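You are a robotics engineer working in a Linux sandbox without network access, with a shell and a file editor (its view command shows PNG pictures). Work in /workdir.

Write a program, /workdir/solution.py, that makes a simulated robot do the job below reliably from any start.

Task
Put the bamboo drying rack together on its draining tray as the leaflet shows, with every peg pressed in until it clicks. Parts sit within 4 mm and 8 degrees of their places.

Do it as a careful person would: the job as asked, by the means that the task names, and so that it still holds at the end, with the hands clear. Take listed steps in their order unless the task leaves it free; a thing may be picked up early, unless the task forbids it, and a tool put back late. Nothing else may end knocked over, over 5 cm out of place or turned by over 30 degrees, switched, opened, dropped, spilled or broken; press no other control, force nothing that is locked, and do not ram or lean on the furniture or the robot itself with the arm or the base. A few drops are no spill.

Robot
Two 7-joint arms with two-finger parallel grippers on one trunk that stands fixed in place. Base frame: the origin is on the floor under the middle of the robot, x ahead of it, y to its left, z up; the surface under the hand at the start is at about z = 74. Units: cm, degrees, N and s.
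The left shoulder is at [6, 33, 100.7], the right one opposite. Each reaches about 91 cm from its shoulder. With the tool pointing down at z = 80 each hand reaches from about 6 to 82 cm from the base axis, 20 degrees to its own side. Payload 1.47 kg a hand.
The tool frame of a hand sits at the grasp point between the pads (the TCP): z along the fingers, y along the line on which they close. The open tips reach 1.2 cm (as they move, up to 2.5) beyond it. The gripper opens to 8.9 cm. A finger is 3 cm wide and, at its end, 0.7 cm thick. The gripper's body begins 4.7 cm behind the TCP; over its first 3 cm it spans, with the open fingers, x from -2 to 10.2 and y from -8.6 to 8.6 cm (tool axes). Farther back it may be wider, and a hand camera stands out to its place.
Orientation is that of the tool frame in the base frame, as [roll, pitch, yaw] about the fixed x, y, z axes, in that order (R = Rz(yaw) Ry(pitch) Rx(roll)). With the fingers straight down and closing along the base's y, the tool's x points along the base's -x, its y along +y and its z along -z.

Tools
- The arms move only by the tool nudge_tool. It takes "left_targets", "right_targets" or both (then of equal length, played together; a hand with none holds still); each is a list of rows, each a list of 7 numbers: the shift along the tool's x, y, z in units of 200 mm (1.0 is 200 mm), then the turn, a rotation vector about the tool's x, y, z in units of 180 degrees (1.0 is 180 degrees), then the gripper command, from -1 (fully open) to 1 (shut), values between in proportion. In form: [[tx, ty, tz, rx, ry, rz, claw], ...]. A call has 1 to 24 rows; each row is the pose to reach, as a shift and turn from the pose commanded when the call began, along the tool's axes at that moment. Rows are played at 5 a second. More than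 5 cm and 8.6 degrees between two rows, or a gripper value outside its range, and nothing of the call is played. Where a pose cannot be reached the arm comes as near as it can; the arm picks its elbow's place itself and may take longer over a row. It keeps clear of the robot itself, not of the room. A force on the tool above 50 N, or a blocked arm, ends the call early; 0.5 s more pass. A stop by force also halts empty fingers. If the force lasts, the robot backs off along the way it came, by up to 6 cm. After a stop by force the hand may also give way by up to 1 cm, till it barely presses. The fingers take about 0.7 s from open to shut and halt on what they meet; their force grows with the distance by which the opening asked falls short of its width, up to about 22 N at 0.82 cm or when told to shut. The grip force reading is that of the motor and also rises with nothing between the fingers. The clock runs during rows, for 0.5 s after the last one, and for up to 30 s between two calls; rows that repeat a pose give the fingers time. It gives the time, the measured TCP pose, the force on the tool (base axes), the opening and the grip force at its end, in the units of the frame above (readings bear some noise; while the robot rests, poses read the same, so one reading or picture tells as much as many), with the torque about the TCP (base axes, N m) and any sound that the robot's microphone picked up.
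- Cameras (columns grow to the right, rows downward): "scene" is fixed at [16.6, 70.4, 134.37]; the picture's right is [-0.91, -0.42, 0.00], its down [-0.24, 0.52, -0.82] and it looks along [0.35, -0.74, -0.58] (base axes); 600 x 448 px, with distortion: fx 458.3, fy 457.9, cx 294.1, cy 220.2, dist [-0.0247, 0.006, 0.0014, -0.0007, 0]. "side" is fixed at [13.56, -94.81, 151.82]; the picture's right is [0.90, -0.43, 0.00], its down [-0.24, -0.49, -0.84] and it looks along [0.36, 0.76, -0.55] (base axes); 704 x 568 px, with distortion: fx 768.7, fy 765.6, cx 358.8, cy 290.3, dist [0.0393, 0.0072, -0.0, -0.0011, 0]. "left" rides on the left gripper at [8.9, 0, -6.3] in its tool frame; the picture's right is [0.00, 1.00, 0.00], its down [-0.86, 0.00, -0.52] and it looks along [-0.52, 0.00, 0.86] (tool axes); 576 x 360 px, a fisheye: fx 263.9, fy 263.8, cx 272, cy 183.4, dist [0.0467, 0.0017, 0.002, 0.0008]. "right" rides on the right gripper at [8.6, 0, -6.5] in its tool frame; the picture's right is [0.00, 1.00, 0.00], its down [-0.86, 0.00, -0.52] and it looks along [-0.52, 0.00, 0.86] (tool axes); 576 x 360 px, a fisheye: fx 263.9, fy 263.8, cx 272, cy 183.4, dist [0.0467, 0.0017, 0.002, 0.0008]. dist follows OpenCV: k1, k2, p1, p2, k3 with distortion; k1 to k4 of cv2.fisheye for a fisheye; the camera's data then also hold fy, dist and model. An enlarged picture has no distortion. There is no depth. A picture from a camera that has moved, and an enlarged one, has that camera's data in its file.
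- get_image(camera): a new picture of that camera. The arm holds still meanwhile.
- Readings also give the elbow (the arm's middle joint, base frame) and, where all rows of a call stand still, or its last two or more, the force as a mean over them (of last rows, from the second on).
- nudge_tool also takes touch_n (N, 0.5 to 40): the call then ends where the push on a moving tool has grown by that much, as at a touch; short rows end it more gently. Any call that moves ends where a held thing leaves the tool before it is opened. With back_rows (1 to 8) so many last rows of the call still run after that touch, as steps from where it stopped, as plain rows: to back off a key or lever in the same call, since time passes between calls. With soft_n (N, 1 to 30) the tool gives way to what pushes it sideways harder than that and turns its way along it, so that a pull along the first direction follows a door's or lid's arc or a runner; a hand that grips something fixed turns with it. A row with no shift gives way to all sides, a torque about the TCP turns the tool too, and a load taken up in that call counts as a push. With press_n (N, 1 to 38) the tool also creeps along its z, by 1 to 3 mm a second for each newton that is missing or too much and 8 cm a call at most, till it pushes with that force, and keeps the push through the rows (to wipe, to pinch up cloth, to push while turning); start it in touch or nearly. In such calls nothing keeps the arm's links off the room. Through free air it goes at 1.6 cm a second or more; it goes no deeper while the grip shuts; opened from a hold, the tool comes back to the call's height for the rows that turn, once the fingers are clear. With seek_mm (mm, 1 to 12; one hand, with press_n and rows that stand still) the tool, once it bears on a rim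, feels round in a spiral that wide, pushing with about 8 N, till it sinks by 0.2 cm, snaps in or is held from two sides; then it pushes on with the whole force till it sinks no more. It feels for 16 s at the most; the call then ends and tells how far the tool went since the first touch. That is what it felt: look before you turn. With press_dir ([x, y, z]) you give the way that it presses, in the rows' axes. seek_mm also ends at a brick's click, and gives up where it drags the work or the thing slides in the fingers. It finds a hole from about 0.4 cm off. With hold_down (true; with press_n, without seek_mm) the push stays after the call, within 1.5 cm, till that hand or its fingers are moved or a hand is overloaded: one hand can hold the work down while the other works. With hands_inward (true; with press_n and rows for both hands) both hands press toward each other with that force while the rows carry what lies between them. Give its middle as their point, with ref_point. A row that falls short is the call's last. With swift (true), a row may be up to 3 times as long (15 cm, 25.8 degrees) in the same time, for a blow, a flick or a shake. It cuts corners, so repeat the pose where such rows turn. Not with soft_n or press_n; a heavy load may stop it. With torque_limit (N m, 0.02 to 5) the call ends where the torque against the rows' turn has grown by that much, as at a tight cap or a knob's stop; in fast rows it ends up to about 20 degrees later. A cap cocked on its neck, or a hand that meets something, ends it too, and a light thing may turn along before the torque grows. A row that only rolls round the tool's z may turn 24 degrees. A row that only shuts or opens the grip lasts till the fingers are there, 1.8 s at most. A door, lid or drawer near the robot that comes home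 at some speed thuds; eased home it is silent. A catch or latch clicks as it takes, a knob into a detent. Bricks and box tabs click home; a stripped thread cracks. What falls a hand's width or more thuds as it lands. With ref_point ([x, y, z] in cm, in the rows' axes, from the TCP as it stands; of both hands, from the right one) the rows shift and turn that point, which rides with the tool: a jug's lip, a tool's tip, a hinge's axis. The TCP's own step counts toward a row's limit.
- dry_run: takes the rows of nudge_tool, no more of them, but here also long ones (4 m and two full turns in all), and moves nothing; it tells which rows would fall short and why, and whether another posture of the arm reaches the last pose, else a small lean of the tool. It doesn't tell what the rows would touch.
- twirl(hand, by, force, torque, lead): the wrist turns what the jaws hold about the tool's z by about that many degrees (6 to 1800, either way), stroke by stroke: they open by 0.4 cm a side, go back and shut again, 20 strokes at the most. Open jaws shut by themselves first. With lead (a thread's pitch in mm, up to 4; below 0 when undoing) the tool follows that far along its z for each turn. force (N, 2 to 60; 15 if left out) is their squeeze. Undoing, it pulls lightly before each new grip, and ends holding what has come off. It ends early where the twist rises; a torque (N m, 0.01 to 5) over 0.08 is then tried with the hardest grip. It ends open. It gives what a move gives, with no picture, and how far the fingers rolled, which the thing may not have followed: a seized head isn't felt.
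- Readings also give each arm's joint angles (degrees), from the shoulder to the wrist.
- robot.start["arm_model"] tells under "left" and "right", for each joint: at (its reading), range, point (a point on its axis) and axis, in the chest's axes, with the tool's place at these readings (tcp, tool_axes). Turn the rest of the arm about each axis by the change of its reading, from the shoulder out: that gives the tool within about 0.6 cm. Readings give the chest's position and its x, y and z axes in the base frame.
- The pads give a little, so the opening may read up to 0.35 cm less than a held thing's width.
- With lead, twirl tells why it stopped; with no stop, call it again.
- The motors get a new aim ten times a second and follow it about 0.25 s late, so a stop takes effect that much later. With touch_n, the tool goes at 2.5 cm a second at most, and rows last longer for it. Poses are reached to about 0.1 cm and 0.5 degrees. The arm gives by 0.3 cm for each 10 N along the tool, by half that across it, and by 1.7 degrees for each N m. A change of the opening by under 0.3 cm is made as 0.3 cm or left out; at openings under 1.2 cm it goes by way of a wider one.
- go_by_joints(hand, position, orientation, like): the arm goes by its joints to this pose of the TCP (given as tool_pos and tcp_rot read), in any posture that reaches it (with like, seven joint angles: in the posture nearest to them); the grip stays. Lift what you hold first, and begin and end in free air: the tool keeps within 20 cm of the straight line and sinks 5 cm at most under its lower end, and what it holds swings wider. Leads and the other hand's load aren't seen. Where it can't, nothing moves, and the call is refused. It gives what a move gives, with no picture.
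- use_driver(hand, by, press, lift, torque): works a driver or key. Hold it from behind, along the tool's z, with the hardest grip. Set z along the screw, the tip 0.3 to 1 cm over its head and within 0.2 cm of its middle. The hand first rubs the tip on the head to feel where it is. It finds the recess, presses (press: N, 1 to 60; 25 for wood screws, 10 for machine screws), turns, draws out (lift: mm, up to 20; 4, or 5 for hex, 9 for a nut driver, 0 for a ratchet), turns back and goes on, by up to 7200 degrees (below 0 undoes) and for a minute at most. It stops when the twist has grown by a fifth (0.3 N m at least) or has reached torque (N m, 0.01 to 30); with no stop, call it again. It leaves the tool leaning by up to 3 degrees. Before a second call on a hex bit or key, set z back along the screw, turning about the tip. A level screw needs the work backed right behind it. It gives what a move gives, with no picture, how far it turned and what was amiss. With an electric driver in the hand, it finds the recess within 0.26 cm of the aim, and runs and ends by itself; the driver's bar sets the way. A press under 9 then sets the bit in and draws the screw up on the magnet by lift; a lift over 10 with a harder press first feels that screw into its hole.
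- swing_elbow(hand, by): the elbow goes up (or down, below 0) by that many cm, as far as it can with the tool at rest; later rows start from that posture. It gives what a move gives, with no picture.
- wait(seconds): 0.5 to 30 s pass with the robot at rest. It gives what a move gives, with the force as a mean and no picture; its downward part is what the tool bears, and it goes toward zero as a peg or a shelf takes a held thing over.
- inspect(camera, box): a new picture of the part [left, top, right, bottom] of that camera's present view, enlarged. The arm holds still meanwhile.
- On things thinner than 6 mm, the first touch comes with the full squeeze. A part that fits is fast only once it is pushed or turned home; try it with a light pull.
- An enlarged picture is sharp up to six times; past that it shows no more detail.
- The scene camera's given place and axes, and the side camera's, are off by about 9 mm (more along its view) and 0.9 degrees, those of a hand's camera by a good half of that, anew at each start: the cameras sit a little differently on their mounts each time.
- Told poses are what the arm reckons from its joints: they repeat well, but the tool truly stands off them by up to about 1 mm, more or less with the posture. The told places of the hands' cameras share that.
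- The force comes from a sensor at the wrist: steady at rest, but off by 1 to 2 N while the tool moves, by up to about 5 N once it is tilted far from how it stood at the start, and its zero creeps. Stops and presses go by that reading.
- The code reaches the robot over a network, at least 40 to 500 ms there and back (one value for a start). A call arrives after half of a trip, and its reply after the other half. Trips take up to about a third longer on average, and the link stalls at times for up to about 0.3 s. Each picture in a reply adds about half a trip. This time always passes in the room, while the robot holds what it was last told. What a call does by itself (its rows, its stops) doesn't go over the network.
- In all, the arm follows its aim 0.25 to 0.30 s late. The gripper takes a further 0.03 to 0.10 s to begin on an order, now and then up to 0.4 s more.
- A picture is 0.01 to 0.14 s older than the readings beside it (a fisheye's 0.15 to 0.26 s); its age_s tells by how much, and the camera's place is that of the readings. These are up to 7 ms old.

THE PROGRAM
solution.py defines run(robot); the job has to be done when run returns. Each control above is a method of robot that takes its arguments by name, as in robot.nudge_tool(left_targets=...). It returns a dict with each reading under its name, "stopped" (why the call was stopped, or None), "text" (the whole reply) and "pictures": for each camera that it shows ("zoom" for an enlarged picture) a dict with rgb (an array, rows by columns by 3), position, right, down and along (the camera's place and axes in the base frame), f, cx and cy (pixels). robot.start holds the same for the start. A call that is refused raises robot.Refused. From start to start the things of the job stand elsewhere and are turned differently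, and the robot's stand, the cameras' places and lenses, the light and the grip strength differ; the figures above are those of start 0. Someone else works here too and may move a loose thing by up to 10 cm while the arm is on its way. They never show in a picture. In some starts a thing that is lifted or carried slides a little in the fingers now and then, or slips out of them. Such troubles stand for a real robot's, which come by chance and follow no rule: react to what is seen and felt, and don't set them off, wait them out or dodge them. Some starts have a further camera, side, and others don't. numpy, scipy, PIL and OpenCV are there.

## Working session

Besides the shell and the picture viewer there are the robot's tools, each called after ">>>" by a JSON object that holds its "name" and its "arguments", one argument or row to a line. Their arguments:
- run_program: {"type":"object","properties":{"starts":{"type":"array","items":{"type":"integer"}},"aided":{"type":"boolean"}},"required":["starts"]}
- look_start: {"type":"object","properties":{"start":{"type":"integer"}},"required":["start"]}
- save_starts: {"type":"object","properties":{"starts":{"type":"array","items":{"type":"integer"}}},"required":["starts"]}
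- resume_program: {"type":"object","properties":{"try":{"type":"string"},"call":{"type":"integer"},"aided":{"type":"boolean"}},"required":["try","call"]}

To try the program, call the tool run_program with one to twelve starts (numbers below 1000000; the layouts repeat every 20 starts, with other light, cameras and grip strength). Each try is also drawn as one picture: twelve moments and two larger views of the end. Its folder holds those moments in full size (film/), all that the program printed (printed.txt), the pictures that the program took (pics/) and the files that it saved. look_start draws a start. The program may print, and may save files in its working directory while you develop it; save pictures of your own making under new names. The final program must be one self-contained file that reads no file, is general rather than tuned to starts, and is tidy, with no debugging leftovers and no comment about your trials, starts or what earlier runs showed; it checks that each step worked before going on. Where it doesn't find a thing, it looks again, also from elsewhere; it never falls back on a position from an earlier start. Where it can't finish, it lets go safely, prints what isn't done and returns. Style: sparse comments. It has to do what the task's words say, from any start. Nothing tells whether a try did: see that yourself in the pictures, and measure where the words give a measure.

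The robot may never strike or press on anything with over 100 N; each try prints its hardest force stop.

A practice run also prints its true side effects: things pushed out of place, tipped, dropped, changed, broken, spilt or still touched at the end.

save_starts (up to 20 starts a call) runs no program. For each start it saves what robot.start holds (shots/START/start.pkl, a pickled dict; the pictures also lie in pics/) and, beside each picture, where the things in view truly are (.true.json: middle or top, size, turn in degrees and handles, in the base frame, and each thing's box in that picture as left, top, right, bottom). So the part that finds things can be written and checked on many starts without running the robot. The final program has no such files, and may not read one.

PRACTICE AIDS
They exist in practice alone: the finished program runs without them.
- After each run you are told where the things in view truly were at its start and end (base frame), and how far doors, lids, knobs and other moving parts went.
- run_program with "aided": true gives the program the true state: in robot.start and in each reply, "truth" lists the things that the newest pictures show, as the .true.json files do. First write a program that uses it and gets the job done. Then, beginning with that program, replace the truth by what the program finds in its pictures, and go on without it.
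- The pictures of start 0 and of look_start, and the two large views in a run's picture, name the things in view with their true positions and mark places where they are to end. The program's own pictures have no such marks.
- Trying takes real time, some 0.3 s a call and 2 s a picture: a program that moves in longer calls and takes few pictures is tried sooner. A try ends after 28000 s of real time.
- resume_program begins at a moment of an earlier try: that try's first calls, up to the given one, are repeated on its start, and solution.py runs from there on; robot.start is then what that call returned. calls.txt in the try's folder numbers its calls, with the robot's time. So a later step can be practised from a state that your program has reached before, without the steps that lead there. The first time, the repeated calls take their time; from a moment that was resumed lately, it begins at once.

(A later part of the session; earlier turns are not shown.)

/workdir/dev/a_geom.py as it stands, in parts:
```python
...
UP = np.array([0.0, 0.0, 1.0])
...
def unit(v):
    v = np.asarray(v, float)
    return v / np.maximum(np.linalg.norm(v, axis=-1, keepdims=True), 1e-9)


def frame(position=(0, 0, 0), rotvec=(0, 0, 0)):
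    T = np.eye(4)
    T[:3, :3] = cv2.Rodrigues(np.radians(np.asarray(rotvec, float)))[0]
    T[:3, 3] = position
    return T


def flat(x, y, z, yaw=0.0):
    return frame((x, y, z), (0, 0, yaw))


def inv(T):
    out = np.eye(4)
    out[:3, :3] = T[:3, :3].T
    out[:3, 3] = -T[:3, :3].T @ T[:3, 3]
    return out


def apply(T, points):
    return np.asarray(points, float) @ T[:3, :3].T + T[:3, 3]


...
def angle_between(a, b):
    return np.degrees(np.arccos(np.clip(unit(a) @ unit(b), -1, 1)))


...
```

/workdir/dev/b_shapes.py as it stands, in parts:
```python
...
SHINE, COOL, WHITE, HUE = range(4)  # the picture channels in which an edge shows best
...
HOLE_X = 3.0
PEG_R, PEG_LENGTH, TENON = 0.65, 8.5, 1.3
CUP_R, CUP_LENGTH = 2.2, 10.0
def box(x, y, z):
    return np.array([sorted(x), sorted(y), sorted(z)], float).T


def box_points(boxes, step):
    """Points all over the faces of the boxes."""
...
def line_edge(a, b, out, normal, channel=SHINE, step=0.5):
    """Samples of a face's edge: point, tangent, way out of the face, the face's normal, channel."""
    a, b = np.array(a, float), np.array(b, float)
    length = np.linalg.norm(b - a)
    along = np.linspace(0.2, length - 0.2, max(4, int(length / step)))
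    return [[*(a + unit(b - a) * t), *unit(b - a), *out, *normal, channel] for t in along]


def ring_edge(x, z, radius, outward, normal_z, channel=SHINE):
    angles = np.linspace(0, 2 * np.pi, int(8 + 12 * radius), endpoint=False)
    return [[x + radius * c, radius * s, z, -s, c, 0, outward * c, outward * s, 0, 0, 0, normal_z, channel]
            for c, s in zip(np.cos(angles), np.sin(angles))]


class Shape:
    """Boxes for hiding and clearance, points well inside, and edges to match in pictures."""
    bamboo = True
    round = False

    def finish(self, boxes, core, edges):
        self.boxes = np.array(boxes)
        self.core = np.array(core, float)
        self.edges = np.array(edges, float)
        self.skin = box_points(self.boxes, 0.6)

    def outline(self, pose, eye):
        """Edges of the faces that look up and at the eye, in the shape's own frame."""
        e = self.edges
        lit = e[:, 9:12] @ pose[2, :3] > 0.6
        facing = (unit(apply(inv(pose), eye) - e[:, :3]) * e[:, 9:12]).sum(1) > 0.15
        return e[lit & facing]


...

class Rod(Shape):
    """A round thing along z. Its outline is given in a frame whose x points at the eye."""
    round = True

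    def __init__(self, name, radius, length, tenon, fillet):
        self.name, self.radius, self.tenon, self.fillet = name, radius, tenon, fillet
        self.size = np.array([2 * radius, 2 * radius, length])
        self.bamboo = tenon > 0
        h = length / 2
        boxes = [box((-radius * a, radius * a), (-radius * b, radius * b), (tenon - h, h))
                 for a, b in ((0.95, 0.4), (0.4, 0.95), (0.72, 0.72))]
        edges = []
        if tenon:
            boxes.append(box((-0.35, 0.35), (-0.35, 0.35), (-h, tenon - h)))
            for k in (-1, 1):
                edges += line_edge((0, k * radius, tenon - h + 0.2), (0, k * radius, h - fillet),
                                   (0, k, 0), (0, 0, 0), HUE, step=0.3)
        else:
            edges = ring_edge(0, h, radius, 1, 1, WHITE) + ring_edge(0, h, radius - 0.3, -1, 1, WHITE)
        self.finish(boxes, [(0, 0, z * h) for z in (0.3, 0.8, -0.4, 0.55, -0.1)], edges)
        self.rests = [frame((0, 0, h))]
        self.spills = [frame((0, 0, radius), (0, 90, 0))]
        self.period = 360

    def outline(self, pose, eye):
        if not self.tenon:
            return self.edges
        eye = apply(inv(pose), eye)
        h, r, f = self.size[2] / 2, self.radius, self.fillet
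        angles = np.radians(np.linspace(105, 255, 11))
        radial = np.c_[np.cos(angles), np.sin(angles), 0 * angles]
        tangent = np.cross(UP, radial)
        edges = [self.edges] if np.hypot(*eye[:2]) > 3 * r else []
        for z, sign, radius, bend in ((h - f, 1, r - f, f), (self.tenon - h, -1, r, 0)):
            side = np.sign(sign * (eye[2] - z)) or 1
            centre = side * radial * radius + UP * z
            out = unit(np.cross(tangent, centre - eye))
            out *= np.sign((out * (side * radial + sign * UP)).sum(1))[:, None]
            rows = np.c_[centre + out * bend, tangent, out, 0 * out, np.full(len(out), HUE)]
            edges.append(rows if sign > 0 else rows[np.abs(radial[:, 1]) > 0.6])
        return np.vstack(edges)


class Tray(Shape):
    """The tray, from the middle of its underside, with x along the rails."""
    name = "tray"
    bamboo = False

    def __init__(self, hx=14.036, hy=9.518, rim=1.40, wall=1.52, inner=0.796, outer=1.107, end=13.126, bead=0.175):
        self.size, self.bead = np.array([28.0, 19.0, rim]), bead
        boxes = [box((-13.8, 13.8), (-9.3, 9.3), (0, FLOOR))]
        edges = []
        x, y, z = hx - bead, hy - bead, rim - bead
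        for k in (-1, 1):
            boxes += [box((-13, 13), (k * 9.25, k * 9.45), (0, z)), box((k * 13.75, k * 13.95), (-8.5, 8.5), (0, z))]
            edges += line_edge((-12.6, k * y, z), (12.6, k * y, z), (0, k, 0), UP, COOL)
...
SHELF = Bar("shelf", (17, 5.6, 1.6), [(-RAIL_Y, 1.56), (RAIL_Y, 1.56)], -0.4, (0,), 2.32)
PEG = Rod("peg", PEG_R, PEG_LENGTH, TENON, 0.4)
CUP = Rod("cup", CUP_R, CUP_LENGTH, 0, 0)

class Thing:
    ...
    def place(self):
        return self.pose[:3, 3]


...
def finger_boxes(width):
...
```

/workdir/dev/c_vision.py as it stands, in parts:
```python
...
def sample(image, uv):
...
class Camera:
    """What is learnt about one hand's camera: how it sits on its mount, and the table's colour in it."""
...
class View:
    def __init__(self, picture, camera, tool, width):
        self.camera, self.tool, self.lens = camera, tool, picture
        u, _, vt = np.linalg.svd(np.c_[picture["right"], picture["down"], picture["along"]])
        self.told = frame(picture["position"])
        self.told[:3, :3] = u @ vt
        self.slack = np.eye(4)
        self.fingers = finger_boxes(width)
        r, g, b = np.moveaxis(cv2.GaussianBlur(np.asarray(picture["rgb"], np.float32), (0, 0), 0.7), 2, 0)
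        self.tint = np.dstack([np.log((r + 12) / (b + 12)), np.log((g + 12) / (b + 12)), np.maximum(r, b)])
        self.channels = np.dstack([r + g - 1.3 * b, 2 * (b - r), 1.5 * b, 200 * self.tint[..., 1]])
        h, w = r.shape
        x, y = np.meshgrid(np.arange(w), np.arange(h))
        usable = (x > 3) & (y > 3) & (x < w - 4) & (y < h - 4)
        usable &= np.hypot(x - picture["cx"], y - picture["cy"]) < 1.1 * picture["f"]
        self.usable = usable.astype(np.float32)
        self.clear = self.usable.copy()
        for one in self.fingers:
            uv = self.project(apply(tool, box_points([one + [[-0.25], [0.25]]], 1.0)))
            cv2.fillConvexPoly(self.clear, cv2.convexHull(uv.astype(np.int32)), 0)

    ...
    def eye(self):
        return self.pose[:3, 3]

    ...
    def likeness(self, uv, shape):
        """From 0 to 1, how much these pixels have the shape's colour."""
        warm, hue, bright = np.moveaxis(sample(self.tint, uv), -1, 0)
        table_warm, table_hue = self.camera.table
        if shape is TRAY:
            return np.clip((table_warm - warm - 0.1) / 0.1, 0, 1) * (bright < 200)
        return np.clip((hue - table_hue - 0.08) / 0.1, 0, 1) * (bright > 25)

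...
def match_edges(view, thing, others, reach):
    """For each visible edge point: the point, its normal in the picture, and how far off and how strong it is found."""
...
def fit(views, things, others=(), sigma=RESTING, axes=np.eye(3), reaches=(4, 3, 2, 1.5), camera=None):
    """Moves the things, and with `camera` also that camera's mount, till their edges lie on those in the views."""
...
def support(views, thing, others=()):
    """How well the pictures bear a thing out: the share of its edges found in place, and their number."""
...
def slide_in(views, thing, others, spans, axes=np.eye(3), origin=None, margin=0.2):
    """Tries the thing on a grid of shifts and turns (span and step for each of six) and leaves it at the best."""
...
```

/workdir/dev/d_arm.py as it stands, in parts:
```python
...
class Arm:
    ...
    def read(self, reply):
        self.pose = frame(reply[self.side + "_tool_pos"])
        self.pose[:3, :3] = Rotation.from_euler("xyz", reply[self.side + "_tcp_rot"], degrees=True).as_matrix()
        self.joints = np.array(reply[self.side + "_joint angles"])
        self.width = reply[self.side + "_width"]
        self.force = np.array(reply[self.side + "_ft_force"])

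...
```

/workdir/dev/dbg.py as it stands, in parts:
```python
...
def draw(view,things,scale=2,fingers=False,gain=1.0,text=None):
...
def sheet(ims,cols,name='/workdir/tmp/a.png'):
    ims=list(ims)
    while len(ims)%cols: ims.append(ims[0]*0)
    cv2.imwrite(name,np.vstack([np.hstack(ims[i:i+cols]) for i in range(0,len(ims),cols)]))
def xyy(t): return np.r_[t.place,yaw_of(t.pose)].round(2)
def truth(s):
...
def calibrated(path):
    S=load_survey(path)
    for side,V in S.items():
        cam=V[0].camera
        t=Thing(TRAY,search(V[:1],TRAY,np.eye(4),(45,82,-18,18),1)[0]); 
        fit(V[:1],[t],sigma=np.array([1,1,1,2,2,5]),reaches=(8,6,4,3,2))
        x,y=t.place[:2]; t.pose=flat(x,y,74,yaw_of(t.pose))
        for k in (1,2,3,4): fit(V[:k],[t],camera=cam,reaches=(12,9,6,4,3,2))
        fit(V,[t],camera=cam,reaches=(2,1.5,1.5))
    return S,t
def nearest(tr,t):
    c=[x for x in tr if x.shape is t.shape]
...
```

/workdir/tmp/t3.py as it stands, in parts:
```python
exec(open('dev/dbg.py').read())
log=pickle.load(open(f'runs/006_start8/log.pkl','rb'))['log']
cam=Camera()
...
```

View /workdir/tmp/a.png

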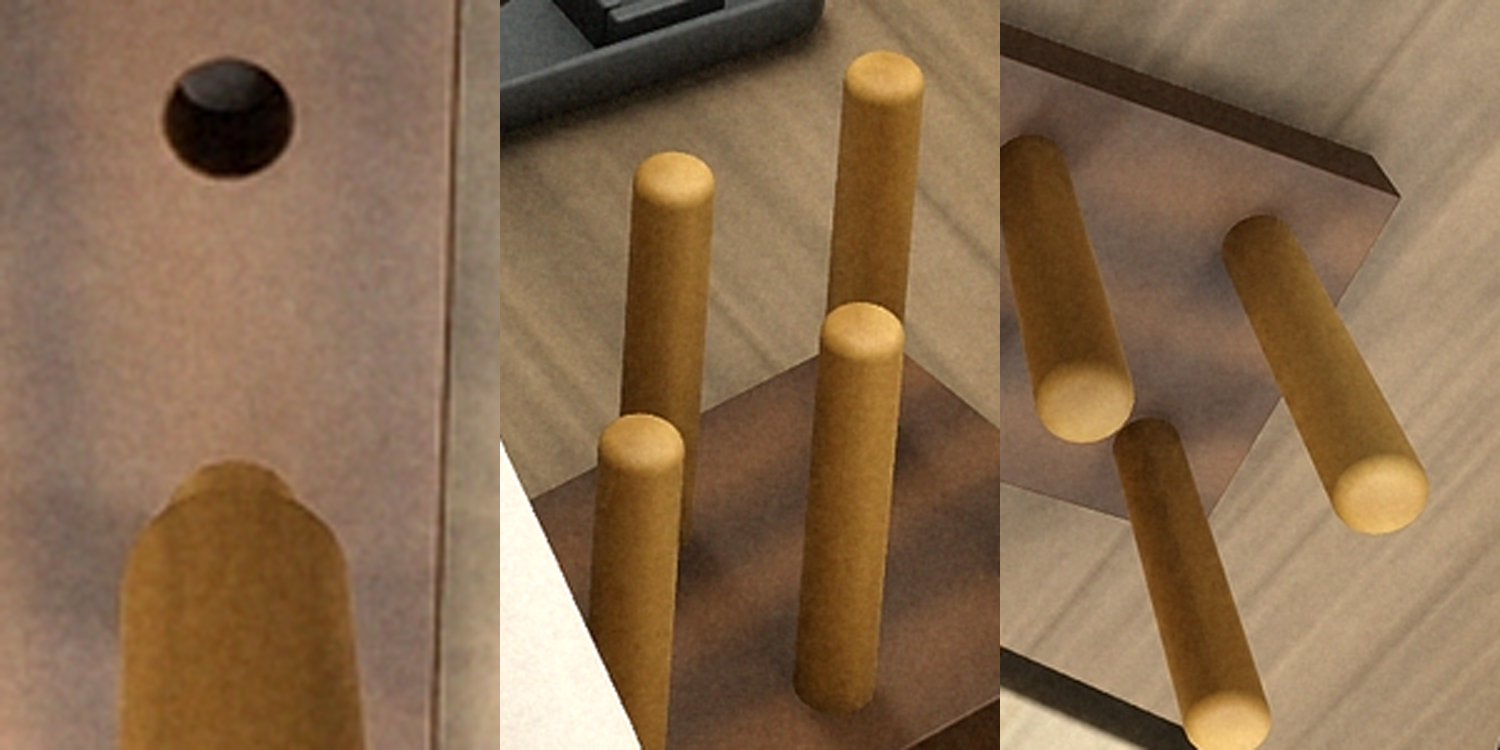

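```bash
cd /workdir; export OMP_NUM_THREADS=1 OPENBLAS_NUM_THREADS=1; cat >> dev/dbg.py <<'E'
class Zoom(View):
    def project(self,points):
        pose,lens=self.pose,self.lens; d=(points-pose[:3,3])@pose[:3,:3]
        return np.stack([lens['cx']+lens['f']*d[...,0]/np.maximum(d[...,2],.1),lens['cy']+lens['f']*d[...,1]/np.maximum(d[...,2],.1)],-1)
E
cat > tmp/t9.py <<'E'
exec(open('dev/dbg.py').read())
log=pickle.load(open('runs/005_start0/log.pkl','rb'))
S,tray=calibrated('runs/007_start0/log.pkl'); cam=S['right'][0].camera
def mk(i):
    s,p,R,pic,w=log[i]; T=np.eye(4); T[:3,:3]=R; T[:3,3]=p; return T,pic,w
print(log[45][3].keys(), log[44][3]['position'], log[45][3]['position'], log[44][3]['along'],log[45][3]['along'])
# zoom views: express the mount error in the zoom frame
def zoom(i):
    T,pic,w=mk(i); f=View(mk(i-1)[1],cam,T,w); c=Camera(); c.table=cam.table; z=Zoom(pic,c,T,w); z.told=f.pose@inv(f.told)@z.told; return z
z=zoom(45); print('eye in tool',apply(inv(z.tool),z.eye))
def ray(v,u,w): return v.pose[:3,:3]@np.array([(u-v.lens['cx'])/v.lens['f'],(w-v.lens['cy'])/v.lens['f'],1])
pegs=[x for x in truth(0) if x.shape is PEG]; fit(S['right'],pegs)
p=min(pegs,key=lambda t:t.place[0]); print(p.place)
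c=lambda x,y:(250+(x+.5)/5-.5,90+(y+.5)/5-.5)
r=ray(z,*c(228,118)); 
for h in (75.5,75.8,76,76.2,76.5): 
    q=z.eye+r*(h-z.eye[2])/r[2]; print(h,q,130/5/z.lens['f']*(h-z.eye[2])/r[2])
T0=mk(43)[0]; P=z.tool@inv(T0)@p.pose; print('peg in tool',apply(inv(z.tool),P[:3,3]))
e=apply(inv(P),z.eye); 
for name,y,rad in (('shoulder',490,.65),('tenon',460,.4),('tenon',460,.3)):
    r=P[:3,:3].T@ray(z,*c(232,y)); d=np.hypot(*e[:2])-rad; print(name,rad,e[2]+r[2]*d/np.hypot(*r[:2]))
Z=[zoom(i) for i in (34,36,38)]
for f in (.2,.3,.4):
  for R in (.62,.65,.68):
    sh=Rod('peg',R,8.5,1.2,f); ps=[Thing(sh,t.pose.copy()) for t in pegs]; fit(Z,ps,reaches=(6,4,3,2))
    side=[];top=[]
    for v in Z:
        for t in ps:
            Pn,N,o,w=match_edges(v,t,ps,3); k=w>.3; hi=Pn[:,2]>83.4-f+.01; side+=list(o[k&~hi]); top+=list(o[k&hi])
    print(f,R,np.median(side).round(2),np.median(top).round(2),np.std(side).round(2))
E
python tmp/t9.py
```

```text
dict_keys(['position', 'right', 'down', 'along', 'f', 'cx', 'cy', 'age_s', 'rgb']) [ 41.31 -27.03  96.58] [ 41.31 -27.03  96.57] [ 0.511  0.073 -0.857] [ 0.511  0.073 -0.857]
eye in tool [ 8.964 -0.254 -7.112]
[ 49.886 -25.821  79.154]
75.5 [ 50.046 -25.775  75.5  ] 1.0075504084234252
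75.8 [ 49.922 -25.796  75.8  ] 0.9936294258619408
76 [ 49.839 -25.81   76.   ] 0.9843487708209508
76.2 [ 49.757 -25.824  76.2  ] 0.975068115779961
76.5 [ 49.633 -25.844  76.5  ] 0.9611471332184764
peg in tool [-0.037 -0.103  4.216]
shoulder 0.65 -3.2942839440767067
tenon 0.4 -4.091879280615892
tenon 0.3 -4.272325376233571
0.2 0.62 0.2 1.19 0.64
0.2 0.65 -0.32 0.48 0.67
0.2 0.68 -0.87 -0.23 1.11
0.3 0.62 0.17 1.57 0.66
0.3 0.65 -0.31 0.93 0.69
0.3 0.68 -0.82 0.1 1.14
0.4 0.62 0.17 1.97 0.67
0.4 0.65 -0.29 1.48 0.71
0.4 0.68 -0.74 0.58 1.17
```

```bash
cd /workdir; export OMP_NUM_THREADS=1 OPENBLAS_NUM_THREADS=1; cat > tmp/t6.py <<'E'
exec(open('dev/dbg.py').read())
S,tray=calibrated('runs/007_start0/log.pkl'); tr=truth(0)
ims=[]
for v in S['left']+S['right'][:2]:
    im=draw(v,tr+[tray],scale=1,gain=1.3); im[(v.clear<.5)&(v.usable>.5)]+=np.uint8([40,0,40]); ims.append(cv2.resize(im,None,fx=1.3,fy=1.3))
sheet(ims,2)
E
python tmp/t6.py
```

```text
(no output)
```

View /workdir/tmp/a.png

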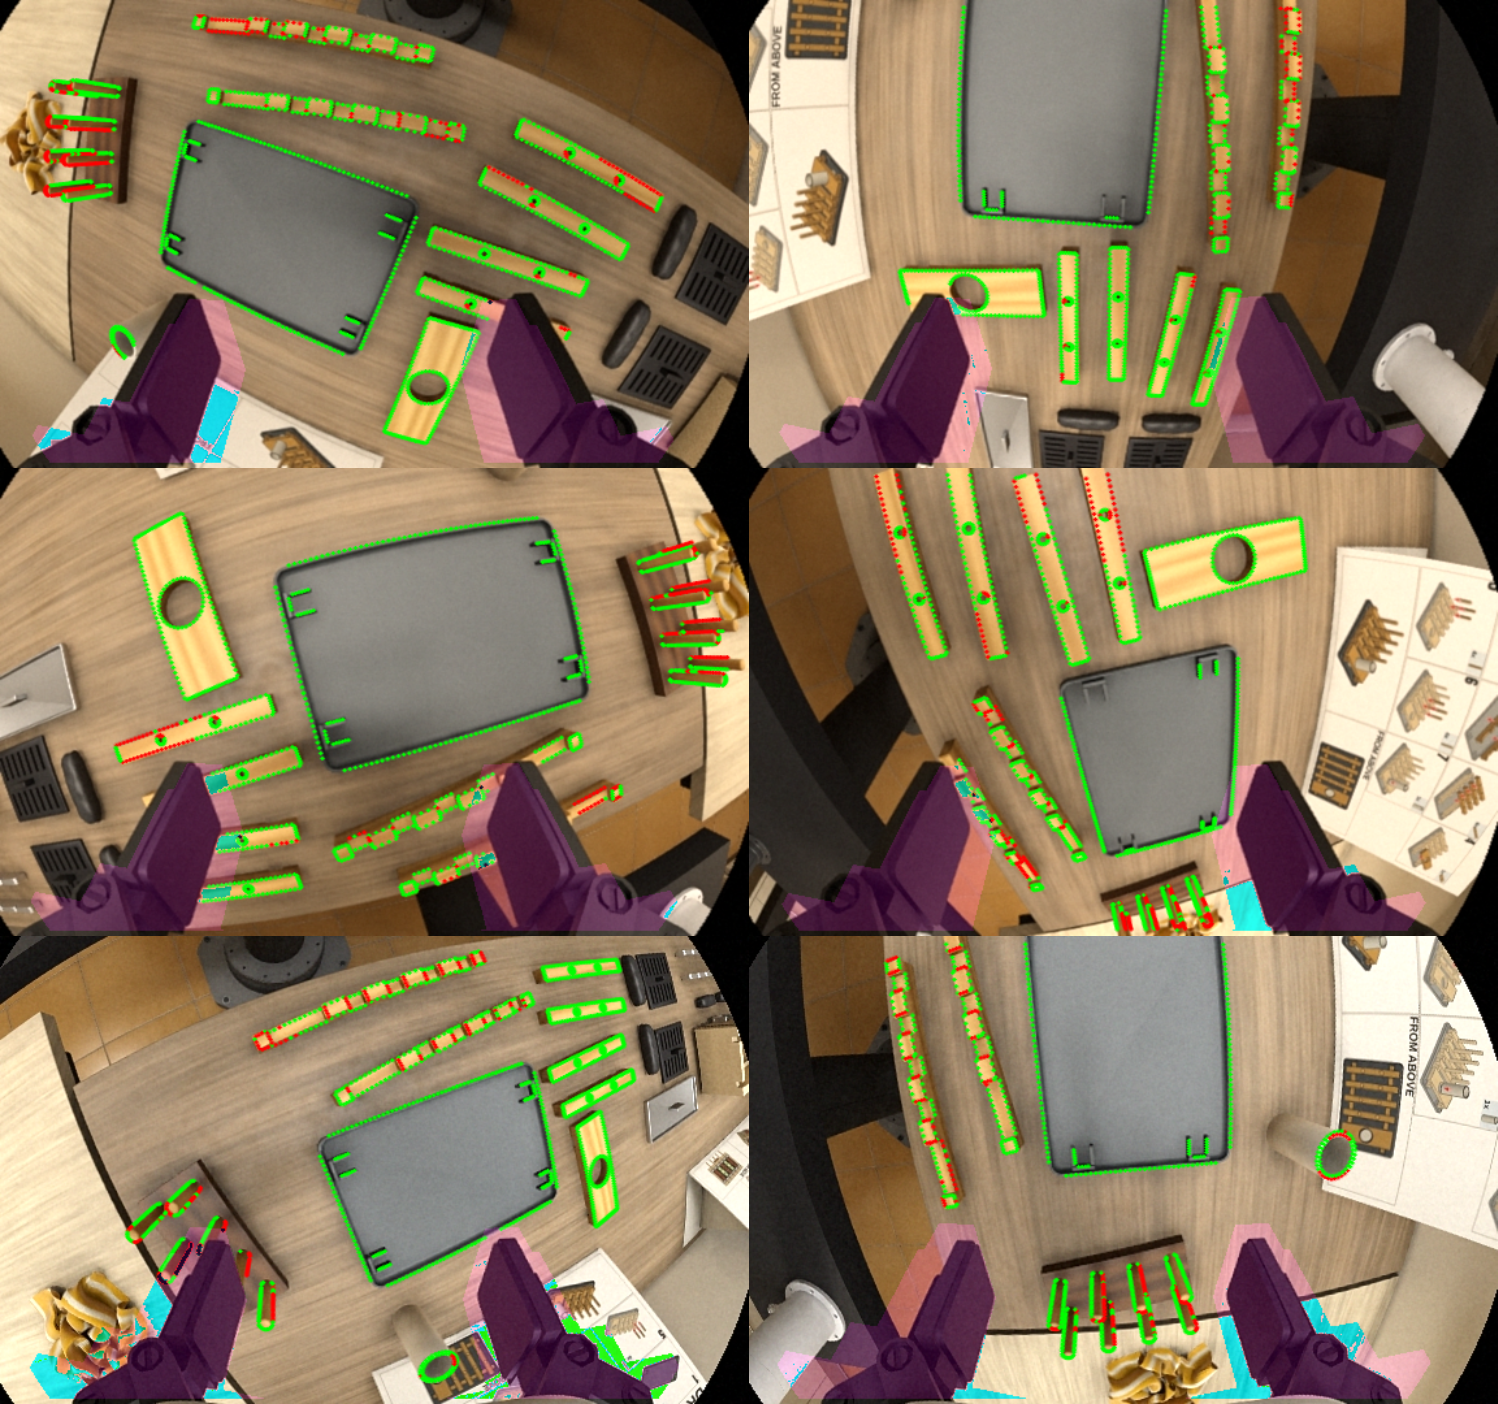

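```bash
cd /workdir; export OMP_NUM_THREADS=1 OPENBLAS_NUM_THREADS=1; python - <<'E'
s=open('dev/c_vision.py').read()
s=s.replace('''        self.clear = self.usable.copy()
        for one in self.fingers:
            uv = self.project(apply(tool, box_points([one + [[-0.25], [0.25]]], 1.0)))
''','''        self.mask_fingers()

    def mask_fingers(self):
        self.clear = self.usable.copy()
        for one in self.fingers:
            uv = self.project(apply(self.tool, box_points([one + [[-0.2], [0.2]]], 1.0)))
''')
s=s.replace("(hue - table_hue - 0.08) / 0.1","(hue - table_hue - 0.06) / 0.08")
open('dev/c_vision.py','w').write(s)
s=open('dev/dbg.py').read()
s=s.replace('''        fit(V,[t],camera=cam,reaches=(2,1.5,1.5))
    return S,t''','''        fit(V,[t],camera=cam,reaches=(2,1.5,1.5))
        for v in V: v.mask_fingers()
    return S,t''')
s+='''
def ortho(V,z=74,x=(28,100),y=(-50,50),k=5):
    X,Y=np.meshgrid(np.arange(x[1],x[0],-1/k),np.arange(y[1],y[0],-1/k),indexing='ij'); P=np.dstack([X,Y,0*X+z]); out=[]
    for v in V:
        uv=v.project(P); im=sample(np.float32(v.lens['rgb'][:,:,::-1]),uv); im[sample(v.clear,uv)<.99]=np.nan; out.append(im)
    import warnings
    with warnings.catch_warnings():
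        warnings.simplefilter('ignore'); im=np.nan_to_num(np.nanmedian(out,0)).astype(np.uint8)
    for a in range(-50,110,10):
        if x[0]<a<x[1]: cv2.putText(im,str(a),(0,int((x[1]-a)*k)),0,.35,(255,255,0),1); im[int((x[1]-a)*k),::4]=(255,255,0)
        if y[0]<a<y[1]: cv2.putText(im,str(a),(int((y[1]-a)*k),10),0,.35,(255,255,0),1); im[::4,int((y[1]-a)*k)]=(255,255,0)
    return im
'''
open('dev/dbg.py','w').write(s)
E
cat > tmp/t10.py <<'E'
exec(open('dev/dbg.py').read())
ims=[]
for d in ['007_start0','007_start1','007_start3','007_start13','006_start4','006_start8','006_start15']:
    S,tray=calibrated(f'runs/{d}/log.pkl'); im=ortho(S['left']+S['right']); cv2.putText(im,d,(200,350),0,.6,(0,255,255),2); ims.append(im)
sheet(ims,3)
E
python tmp/t10.py
```

```text
(no output)
```

View /workdir/tmp/a.png

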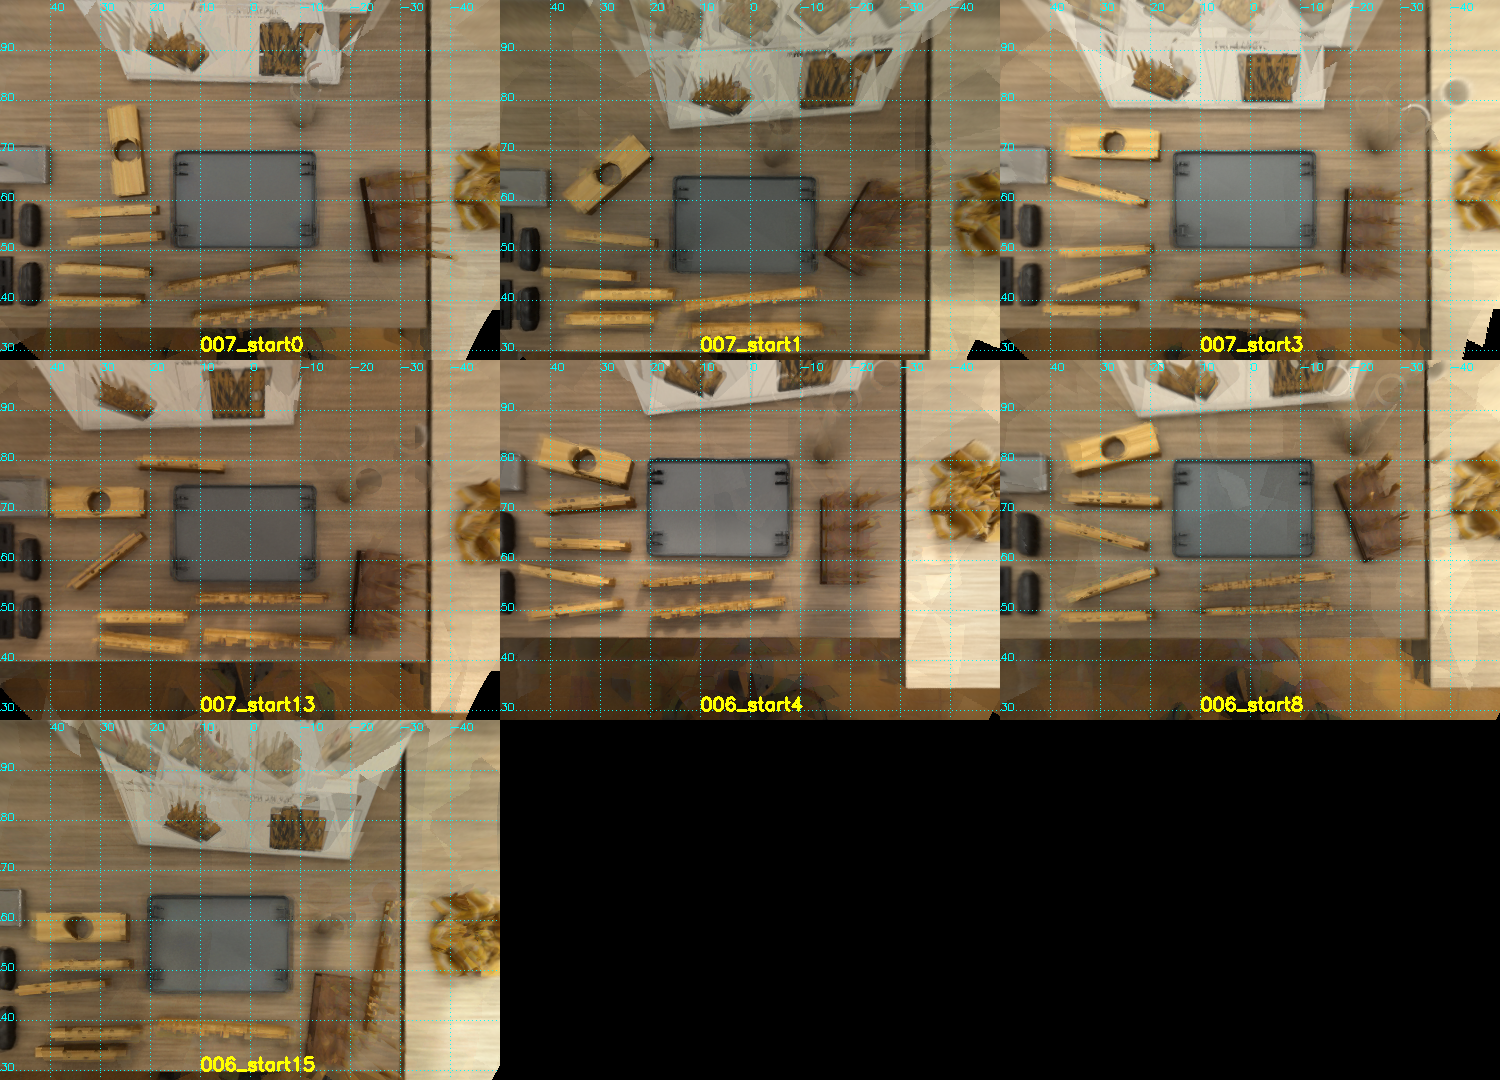

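```bash
cd /workdir; export OMP_NUM_THREADS=1 OPENBLAS_NUM_THREADS=1; python - <<'E'
s=open('dev/b_shapes.py').read()
s=s.replace("PEG_R, PEG_LENGTH, TENON = 0.65, 8.5, 1.3","PEG_R, PEG_LENGTH, TENON = 0.64, 8.5, 1.0")
a=s.index('class Rod(Shape)'); b=s.index('class Tray(Shape)')
s=s[:a]+'''class Rod(Shape):
    """A round thing along z. Its outline is given in a frame whose x points at the eye."""
    round = True

    def __init__(self, name, radius, length, tenon):
        self.name, self.radius, self.tenon = name, radius, tenon
        self.size = np.array([2 * radius, 2 * radius, length])
        h = length / 2
        boxes = [box((-radius * a, radius * a), (-radius * b, radius * b), (tenon - h, h))
                 for a, b in ((0.95, 0.4), (0.4, 0.95), (0.72, 0.72))]
        edges = []
        if tenon:
            boxes.append(box((-0.3, 0.3), (-0.3, 0.3), (-h, tenon - h)))
            for k in (-1, 1):
                edges += line_edge((0, k * radius, tenon - h), (0, k * radius, h - 0.3), (0, k, 0), 0 * UP, HUE, 0.3)
        else:
            edges = ring_edge(0, h, radius, 1, 1, WHITE) + ring_edge(0, h, radius - 0.3, -1, 1, WHITE)
        self.finish(boxes, [(0, 0, z * h) for z in (0.3, 0.8, -0.4, 0.55, -0.1)], edges)
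        self.rests = [frame((0, 0, h))]
        self.spills = [frame((0, 0, radius), (0, 90, 0))]
        self.period = 360

    def outline(self, pose, eye):
        if not self.tenon:
            return self.edges
        eye = apply(inv(pose), eye)
        h, r = self.size[2] / 2, self.radius
        edges = [self.edges] if np.hypot(*eye[:2]) > 3 * r else []
        ends = [(self.tenon - h, -1)]
        if pose[2, 2] > 0.6 and angle_between(eye - UP * h, UP) < 45:
            edges.append(ring_edge(0, h - 0.05, r - 0.04, 1, 1))
        else:
            ends.append((h - 0.05, 1))
        angles = np.radians(np.linspace(105, 255, 11))
        for z, sign in ends:
            radial = np.c_[np.cos(angles), np.sin(angles), 0 * angles] * (np.sign(sign * (eye[2] - z)) or 1)
            points, tangent = radial * r + UP * z, np.cross(UP, radial)
            out = unit(np.cross(tangent, points - eye))
            out *= np.sign((out * (radial + sign * UP)).sum(1))[:, None]
            edges.append(np.c_[points, tangent, out, 0 * out, np.full(len(out), HUE)])
        return np.vstack(edges)


class Leaflet(Shape):
    """The card that stands behind the tray, from the middle of its lower edge, with y up its face."""
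    name = "leaflet"

    def __init__(self, half=21.0, height=36.0):
        self.size = np.array([2 * half, height, 1.0])
        edges = line_edge((-half, 0, 0), (half, 0, 0), (0, -1, 0), UP, WHITE, 1.0)
        for k in (-1, 1):
            edges += line_edge((k * half, 0, 0), (k * half, 10, 0), (k, 0, 0), UP, WHITE)
        self.finish([box((-half, half), (0, height), (-1, 0))], [], edges, 2.0)

    def outline(self, pose, eye):
        return self.edges


'''+s[b:]
s=s.replace('''    def finish(self, boxes, core, edges):''','''    def finish(self, boxes, core, edges, step=0.6):''').replace("box_points(self.boxes, 0.6)","box_points(self.boxes, step)")
s=s.replace('''PEG = Rod("peg", PEG_R, PEG_LENGTH, TENON, 0.4)
CUP = Rod("cup", CUP_R, CUP_LENGTH, 0, 0)''','''PEG = Rod("peg", PEG_R, PEG_LENGTH, TENON)
CUP = Rod("cup", CUP_R, CUP_LENGTH, 0)
LEAFLET = Leaflet()''')
s=s.replace('''    bamboo = True
''','').replace('''    bamboo = False
''','')
open('dev/b_shapes.py','w').write(s)
E
cat > tmp/t11.py <<'E'
exec(open('dev/dbg.py').read())
ims=[]
for d in ['007_start0','007_start1','007_start3','007_start13','006_start4','006_start8','006_start15']:
    S,tray=calibrated(f'runs/{d}/log.pkl'); V=S['left']+S['right']; t0=time.time()
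    L=Thing(LEAFLET,flat(tray.place[0]+21,tray.place[1]+4,74.2,-90)@frame(rotvec=(60,0,0)))
    slide_in(V,L,[],[(9,.5),(18,1.5),(0,1),(0,1),(0,1),(12,2)],margin=.7); a=xyy(L)
    fit(V,[L],sigma=np.array([1,1,.5,10,10,5]),reaches=(8,6,4,3,2))
    print(d,a,xyy(L),round(90-np.degrees(np.arcsin(L.pose[2,1])),1),support(V,L),round(time.time()-t0,1))
    if len(ims)<4:
        for v in (V[1],V[3]):
            im=draw(v,[L],scale=1)
            for h in (25,30,35):
                for q in v.project(apply(L.pose,[(x,h,0) for x in range(-21,22,2)])): cv2.circle(im,tuple(q.astype(int)),1,(255,0,0),-1)
            ims.append(im)
sheet(ims,2)
s=pickle.load(open('shots/15/start.pkl','rb'))
for c in ('scene','side'):
    if c in s['pictures']:
        p=s['pictures'][c]; v=Zoom(p,Camera(),np.eye(4),8); im=p['rgb'][:,:,::-1].copy()
        for h in (0,25,30,35,40):
            for q in v.project(apply(L.pose,[(x,h,0) for x in range(-21,22,2)])): cv2.circle(im,tuple(q.astype(int)),1,(255,0,0),-1)
        cv2.imwrite('tmp/b.png',im)
E
python tmp/t11.py
```

```text
007_start0 [ 83.54   3.68  74.2  -92.  ] [ 83.18   3.33  74.63 -91.28] 30.2 (np.float32(0.89637125), 348) 5.3
007_start1 [ 76.06  -5.25  74.2  -84.  ] [ 75.77  -4.9   74.58 -84.99] 29.8 (np.float32(0.9146876), 438) 5.7
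007_start3 [ 78.42   6.67  74.2  -90.  ] [ 77.95   6.55  74.6  -90.1 ] 29.7 (np.float32(0.9846154), 390) 4.8
007_start13 [ 86.75  12.68  74.2  -88.  ] [ 86.17  12.33  74.63 -88.35] 29.8 (np.float32(0.952514), 358) 5.0
006_start4 [ 91.58  -0.36  74.2  -84.  ] [ 90.97  -0.24  74.5  -83.47] 29.6 (np.float32(0.960961), 333) 4.6
006_start8 [ 89.95   0.88  74.2  -84.  ] [ 89.7    1.16  74.59 -85.26] 30.4 (np.float32(0.96110755), 355) 5.6
006_start15 [ 73.36   1.32  74.2  -94.  ] [ 73.4    1.21  74.53 -93.95] 29.4 (np.float32(0.9935622), 466) 6.6
```

View /workdir/tmp/b.png

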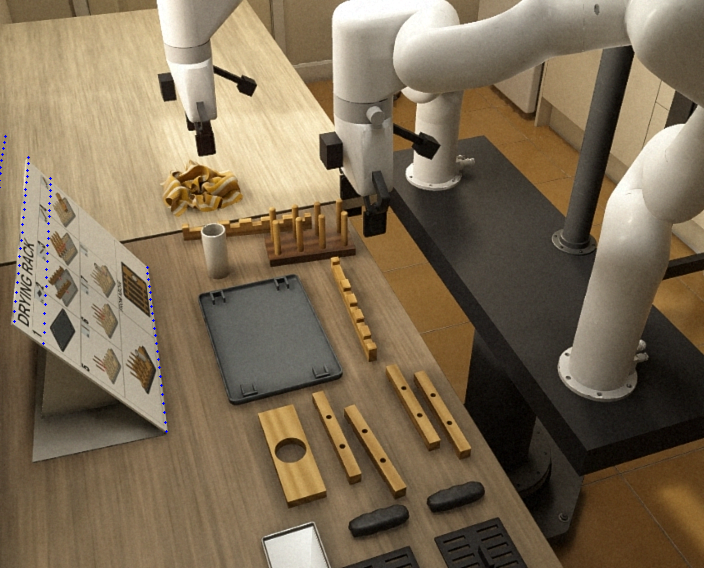

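```bash
cd /workdir; export OMP_NUM_THREADS=1 OPENBLAS_NUM_THREADS=1; sed -i 's/def __init__(self, half=21.0, height=36.0)/def __init__(self, half=21.0, height=30.0)/' dev/b_shapes.py; cat > tmp/t12.py <<'E'
exec(open('dev/dbg.py').read())
B=np.array([box((-2.2, 2.2), (-6.2, 6.2), (-7.7, -4.7)), box((-4.2, 4.2), (-5.5, 5.5), (-17, -7.7)),
                       box((6.0, 10.4), (-2.5, 2.5), (-9.5, -4.7)), box((3, 9), (-1.5, 1.5), (-14, -8)), box((-7.5,-3),(-2.5,2.5),(-17,-11))])
ims=[]
for k in range(20):
    s=pickle.load(open(f'shots/{k}/start.pkl','rb'))
    for c in ('scene','side'):
        if c not in s['pictures']: continue
        p=s['pictures'][c]; v=Zoom(p,Camera(),np.eye(4),8)
        for side in ('left','right'):
            T=frame(s[side+'_tool_pos']); T[:3,:3]=Rotation.from_euler('xyz',s[side+'_tcp_rot'],degrees=True).as_matrix()
            u=v.project(apply(T,[(0,0,-9)]))[0]; d=np.linalg.norm(v.eye-T[:3,3]); sc=p['f']/d
            h,w=p['rgb'].shape[:2]; r=int(15*sc)
            if not(r<u[0]<w-r and r<u[1]<h-r): continue
            z=400/(2*r); im=cv2.resize(p['rgb'][int(u[1])-r:int(u[1])+r,int(u[0])-r:int(u[0])+r,::-1],(400,400),interpolation=cv2.INTER_CUBIC)
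            for lo,hi in np.vstack([B,finger_boxes(8.87)[[0,4]]]):
                for ax in range(3):
                    for a,b in itertools.product((0,1),(0,1)):
                        P=np.zeros((2,3)); o=[i for i in range(3) if i!=ax]; P[:,ax]=lo[ax],hi[ax]; P[:,o[0]]=(lo,hi)[a][o[0]]; P[:,o[1]]=(lo,hi)[b][o[1]]
                        cv2.polylines(im,[((v.project(apply(T,P))-u.astype(int)+r+.5)*z).astype(np.int32)],False,(255,0,255),1)
            ims.append((sc,abs(unit(v.eye-T[:3,3])[2]),unit(v.eye-T[:3,3]),im))
ims.sort(key=lambda a:a[1]-a[0]/30)
print(len(ims),[(round(a[0],1),a[2].round(1)) for a in ims[:8]])
sheet([a[3] for a in ims[:8]],4)
E
python tmp/t12.py
```

```text
37 [(np.float64(9.0), array([-0.4, -0.7,  0.5])), (np.float64(8.5), array([-0.3, -0.8,  0.5])), (np.float64(7.5), array([-0. , -0.9,  0.5])), (np.float64(4.4), array([-0.1, -0.9,  0.4])), (np.float64(5.4), array([0.1, 0.9, 0.5])), (np.float64(5.5), array([-0. , -0.9,  0.5])), (np.float64(7.1), array([0.3, 0.8, 0.6])), (np.float64(5.8), array([0.5, 0.7, 0.5]))]
```

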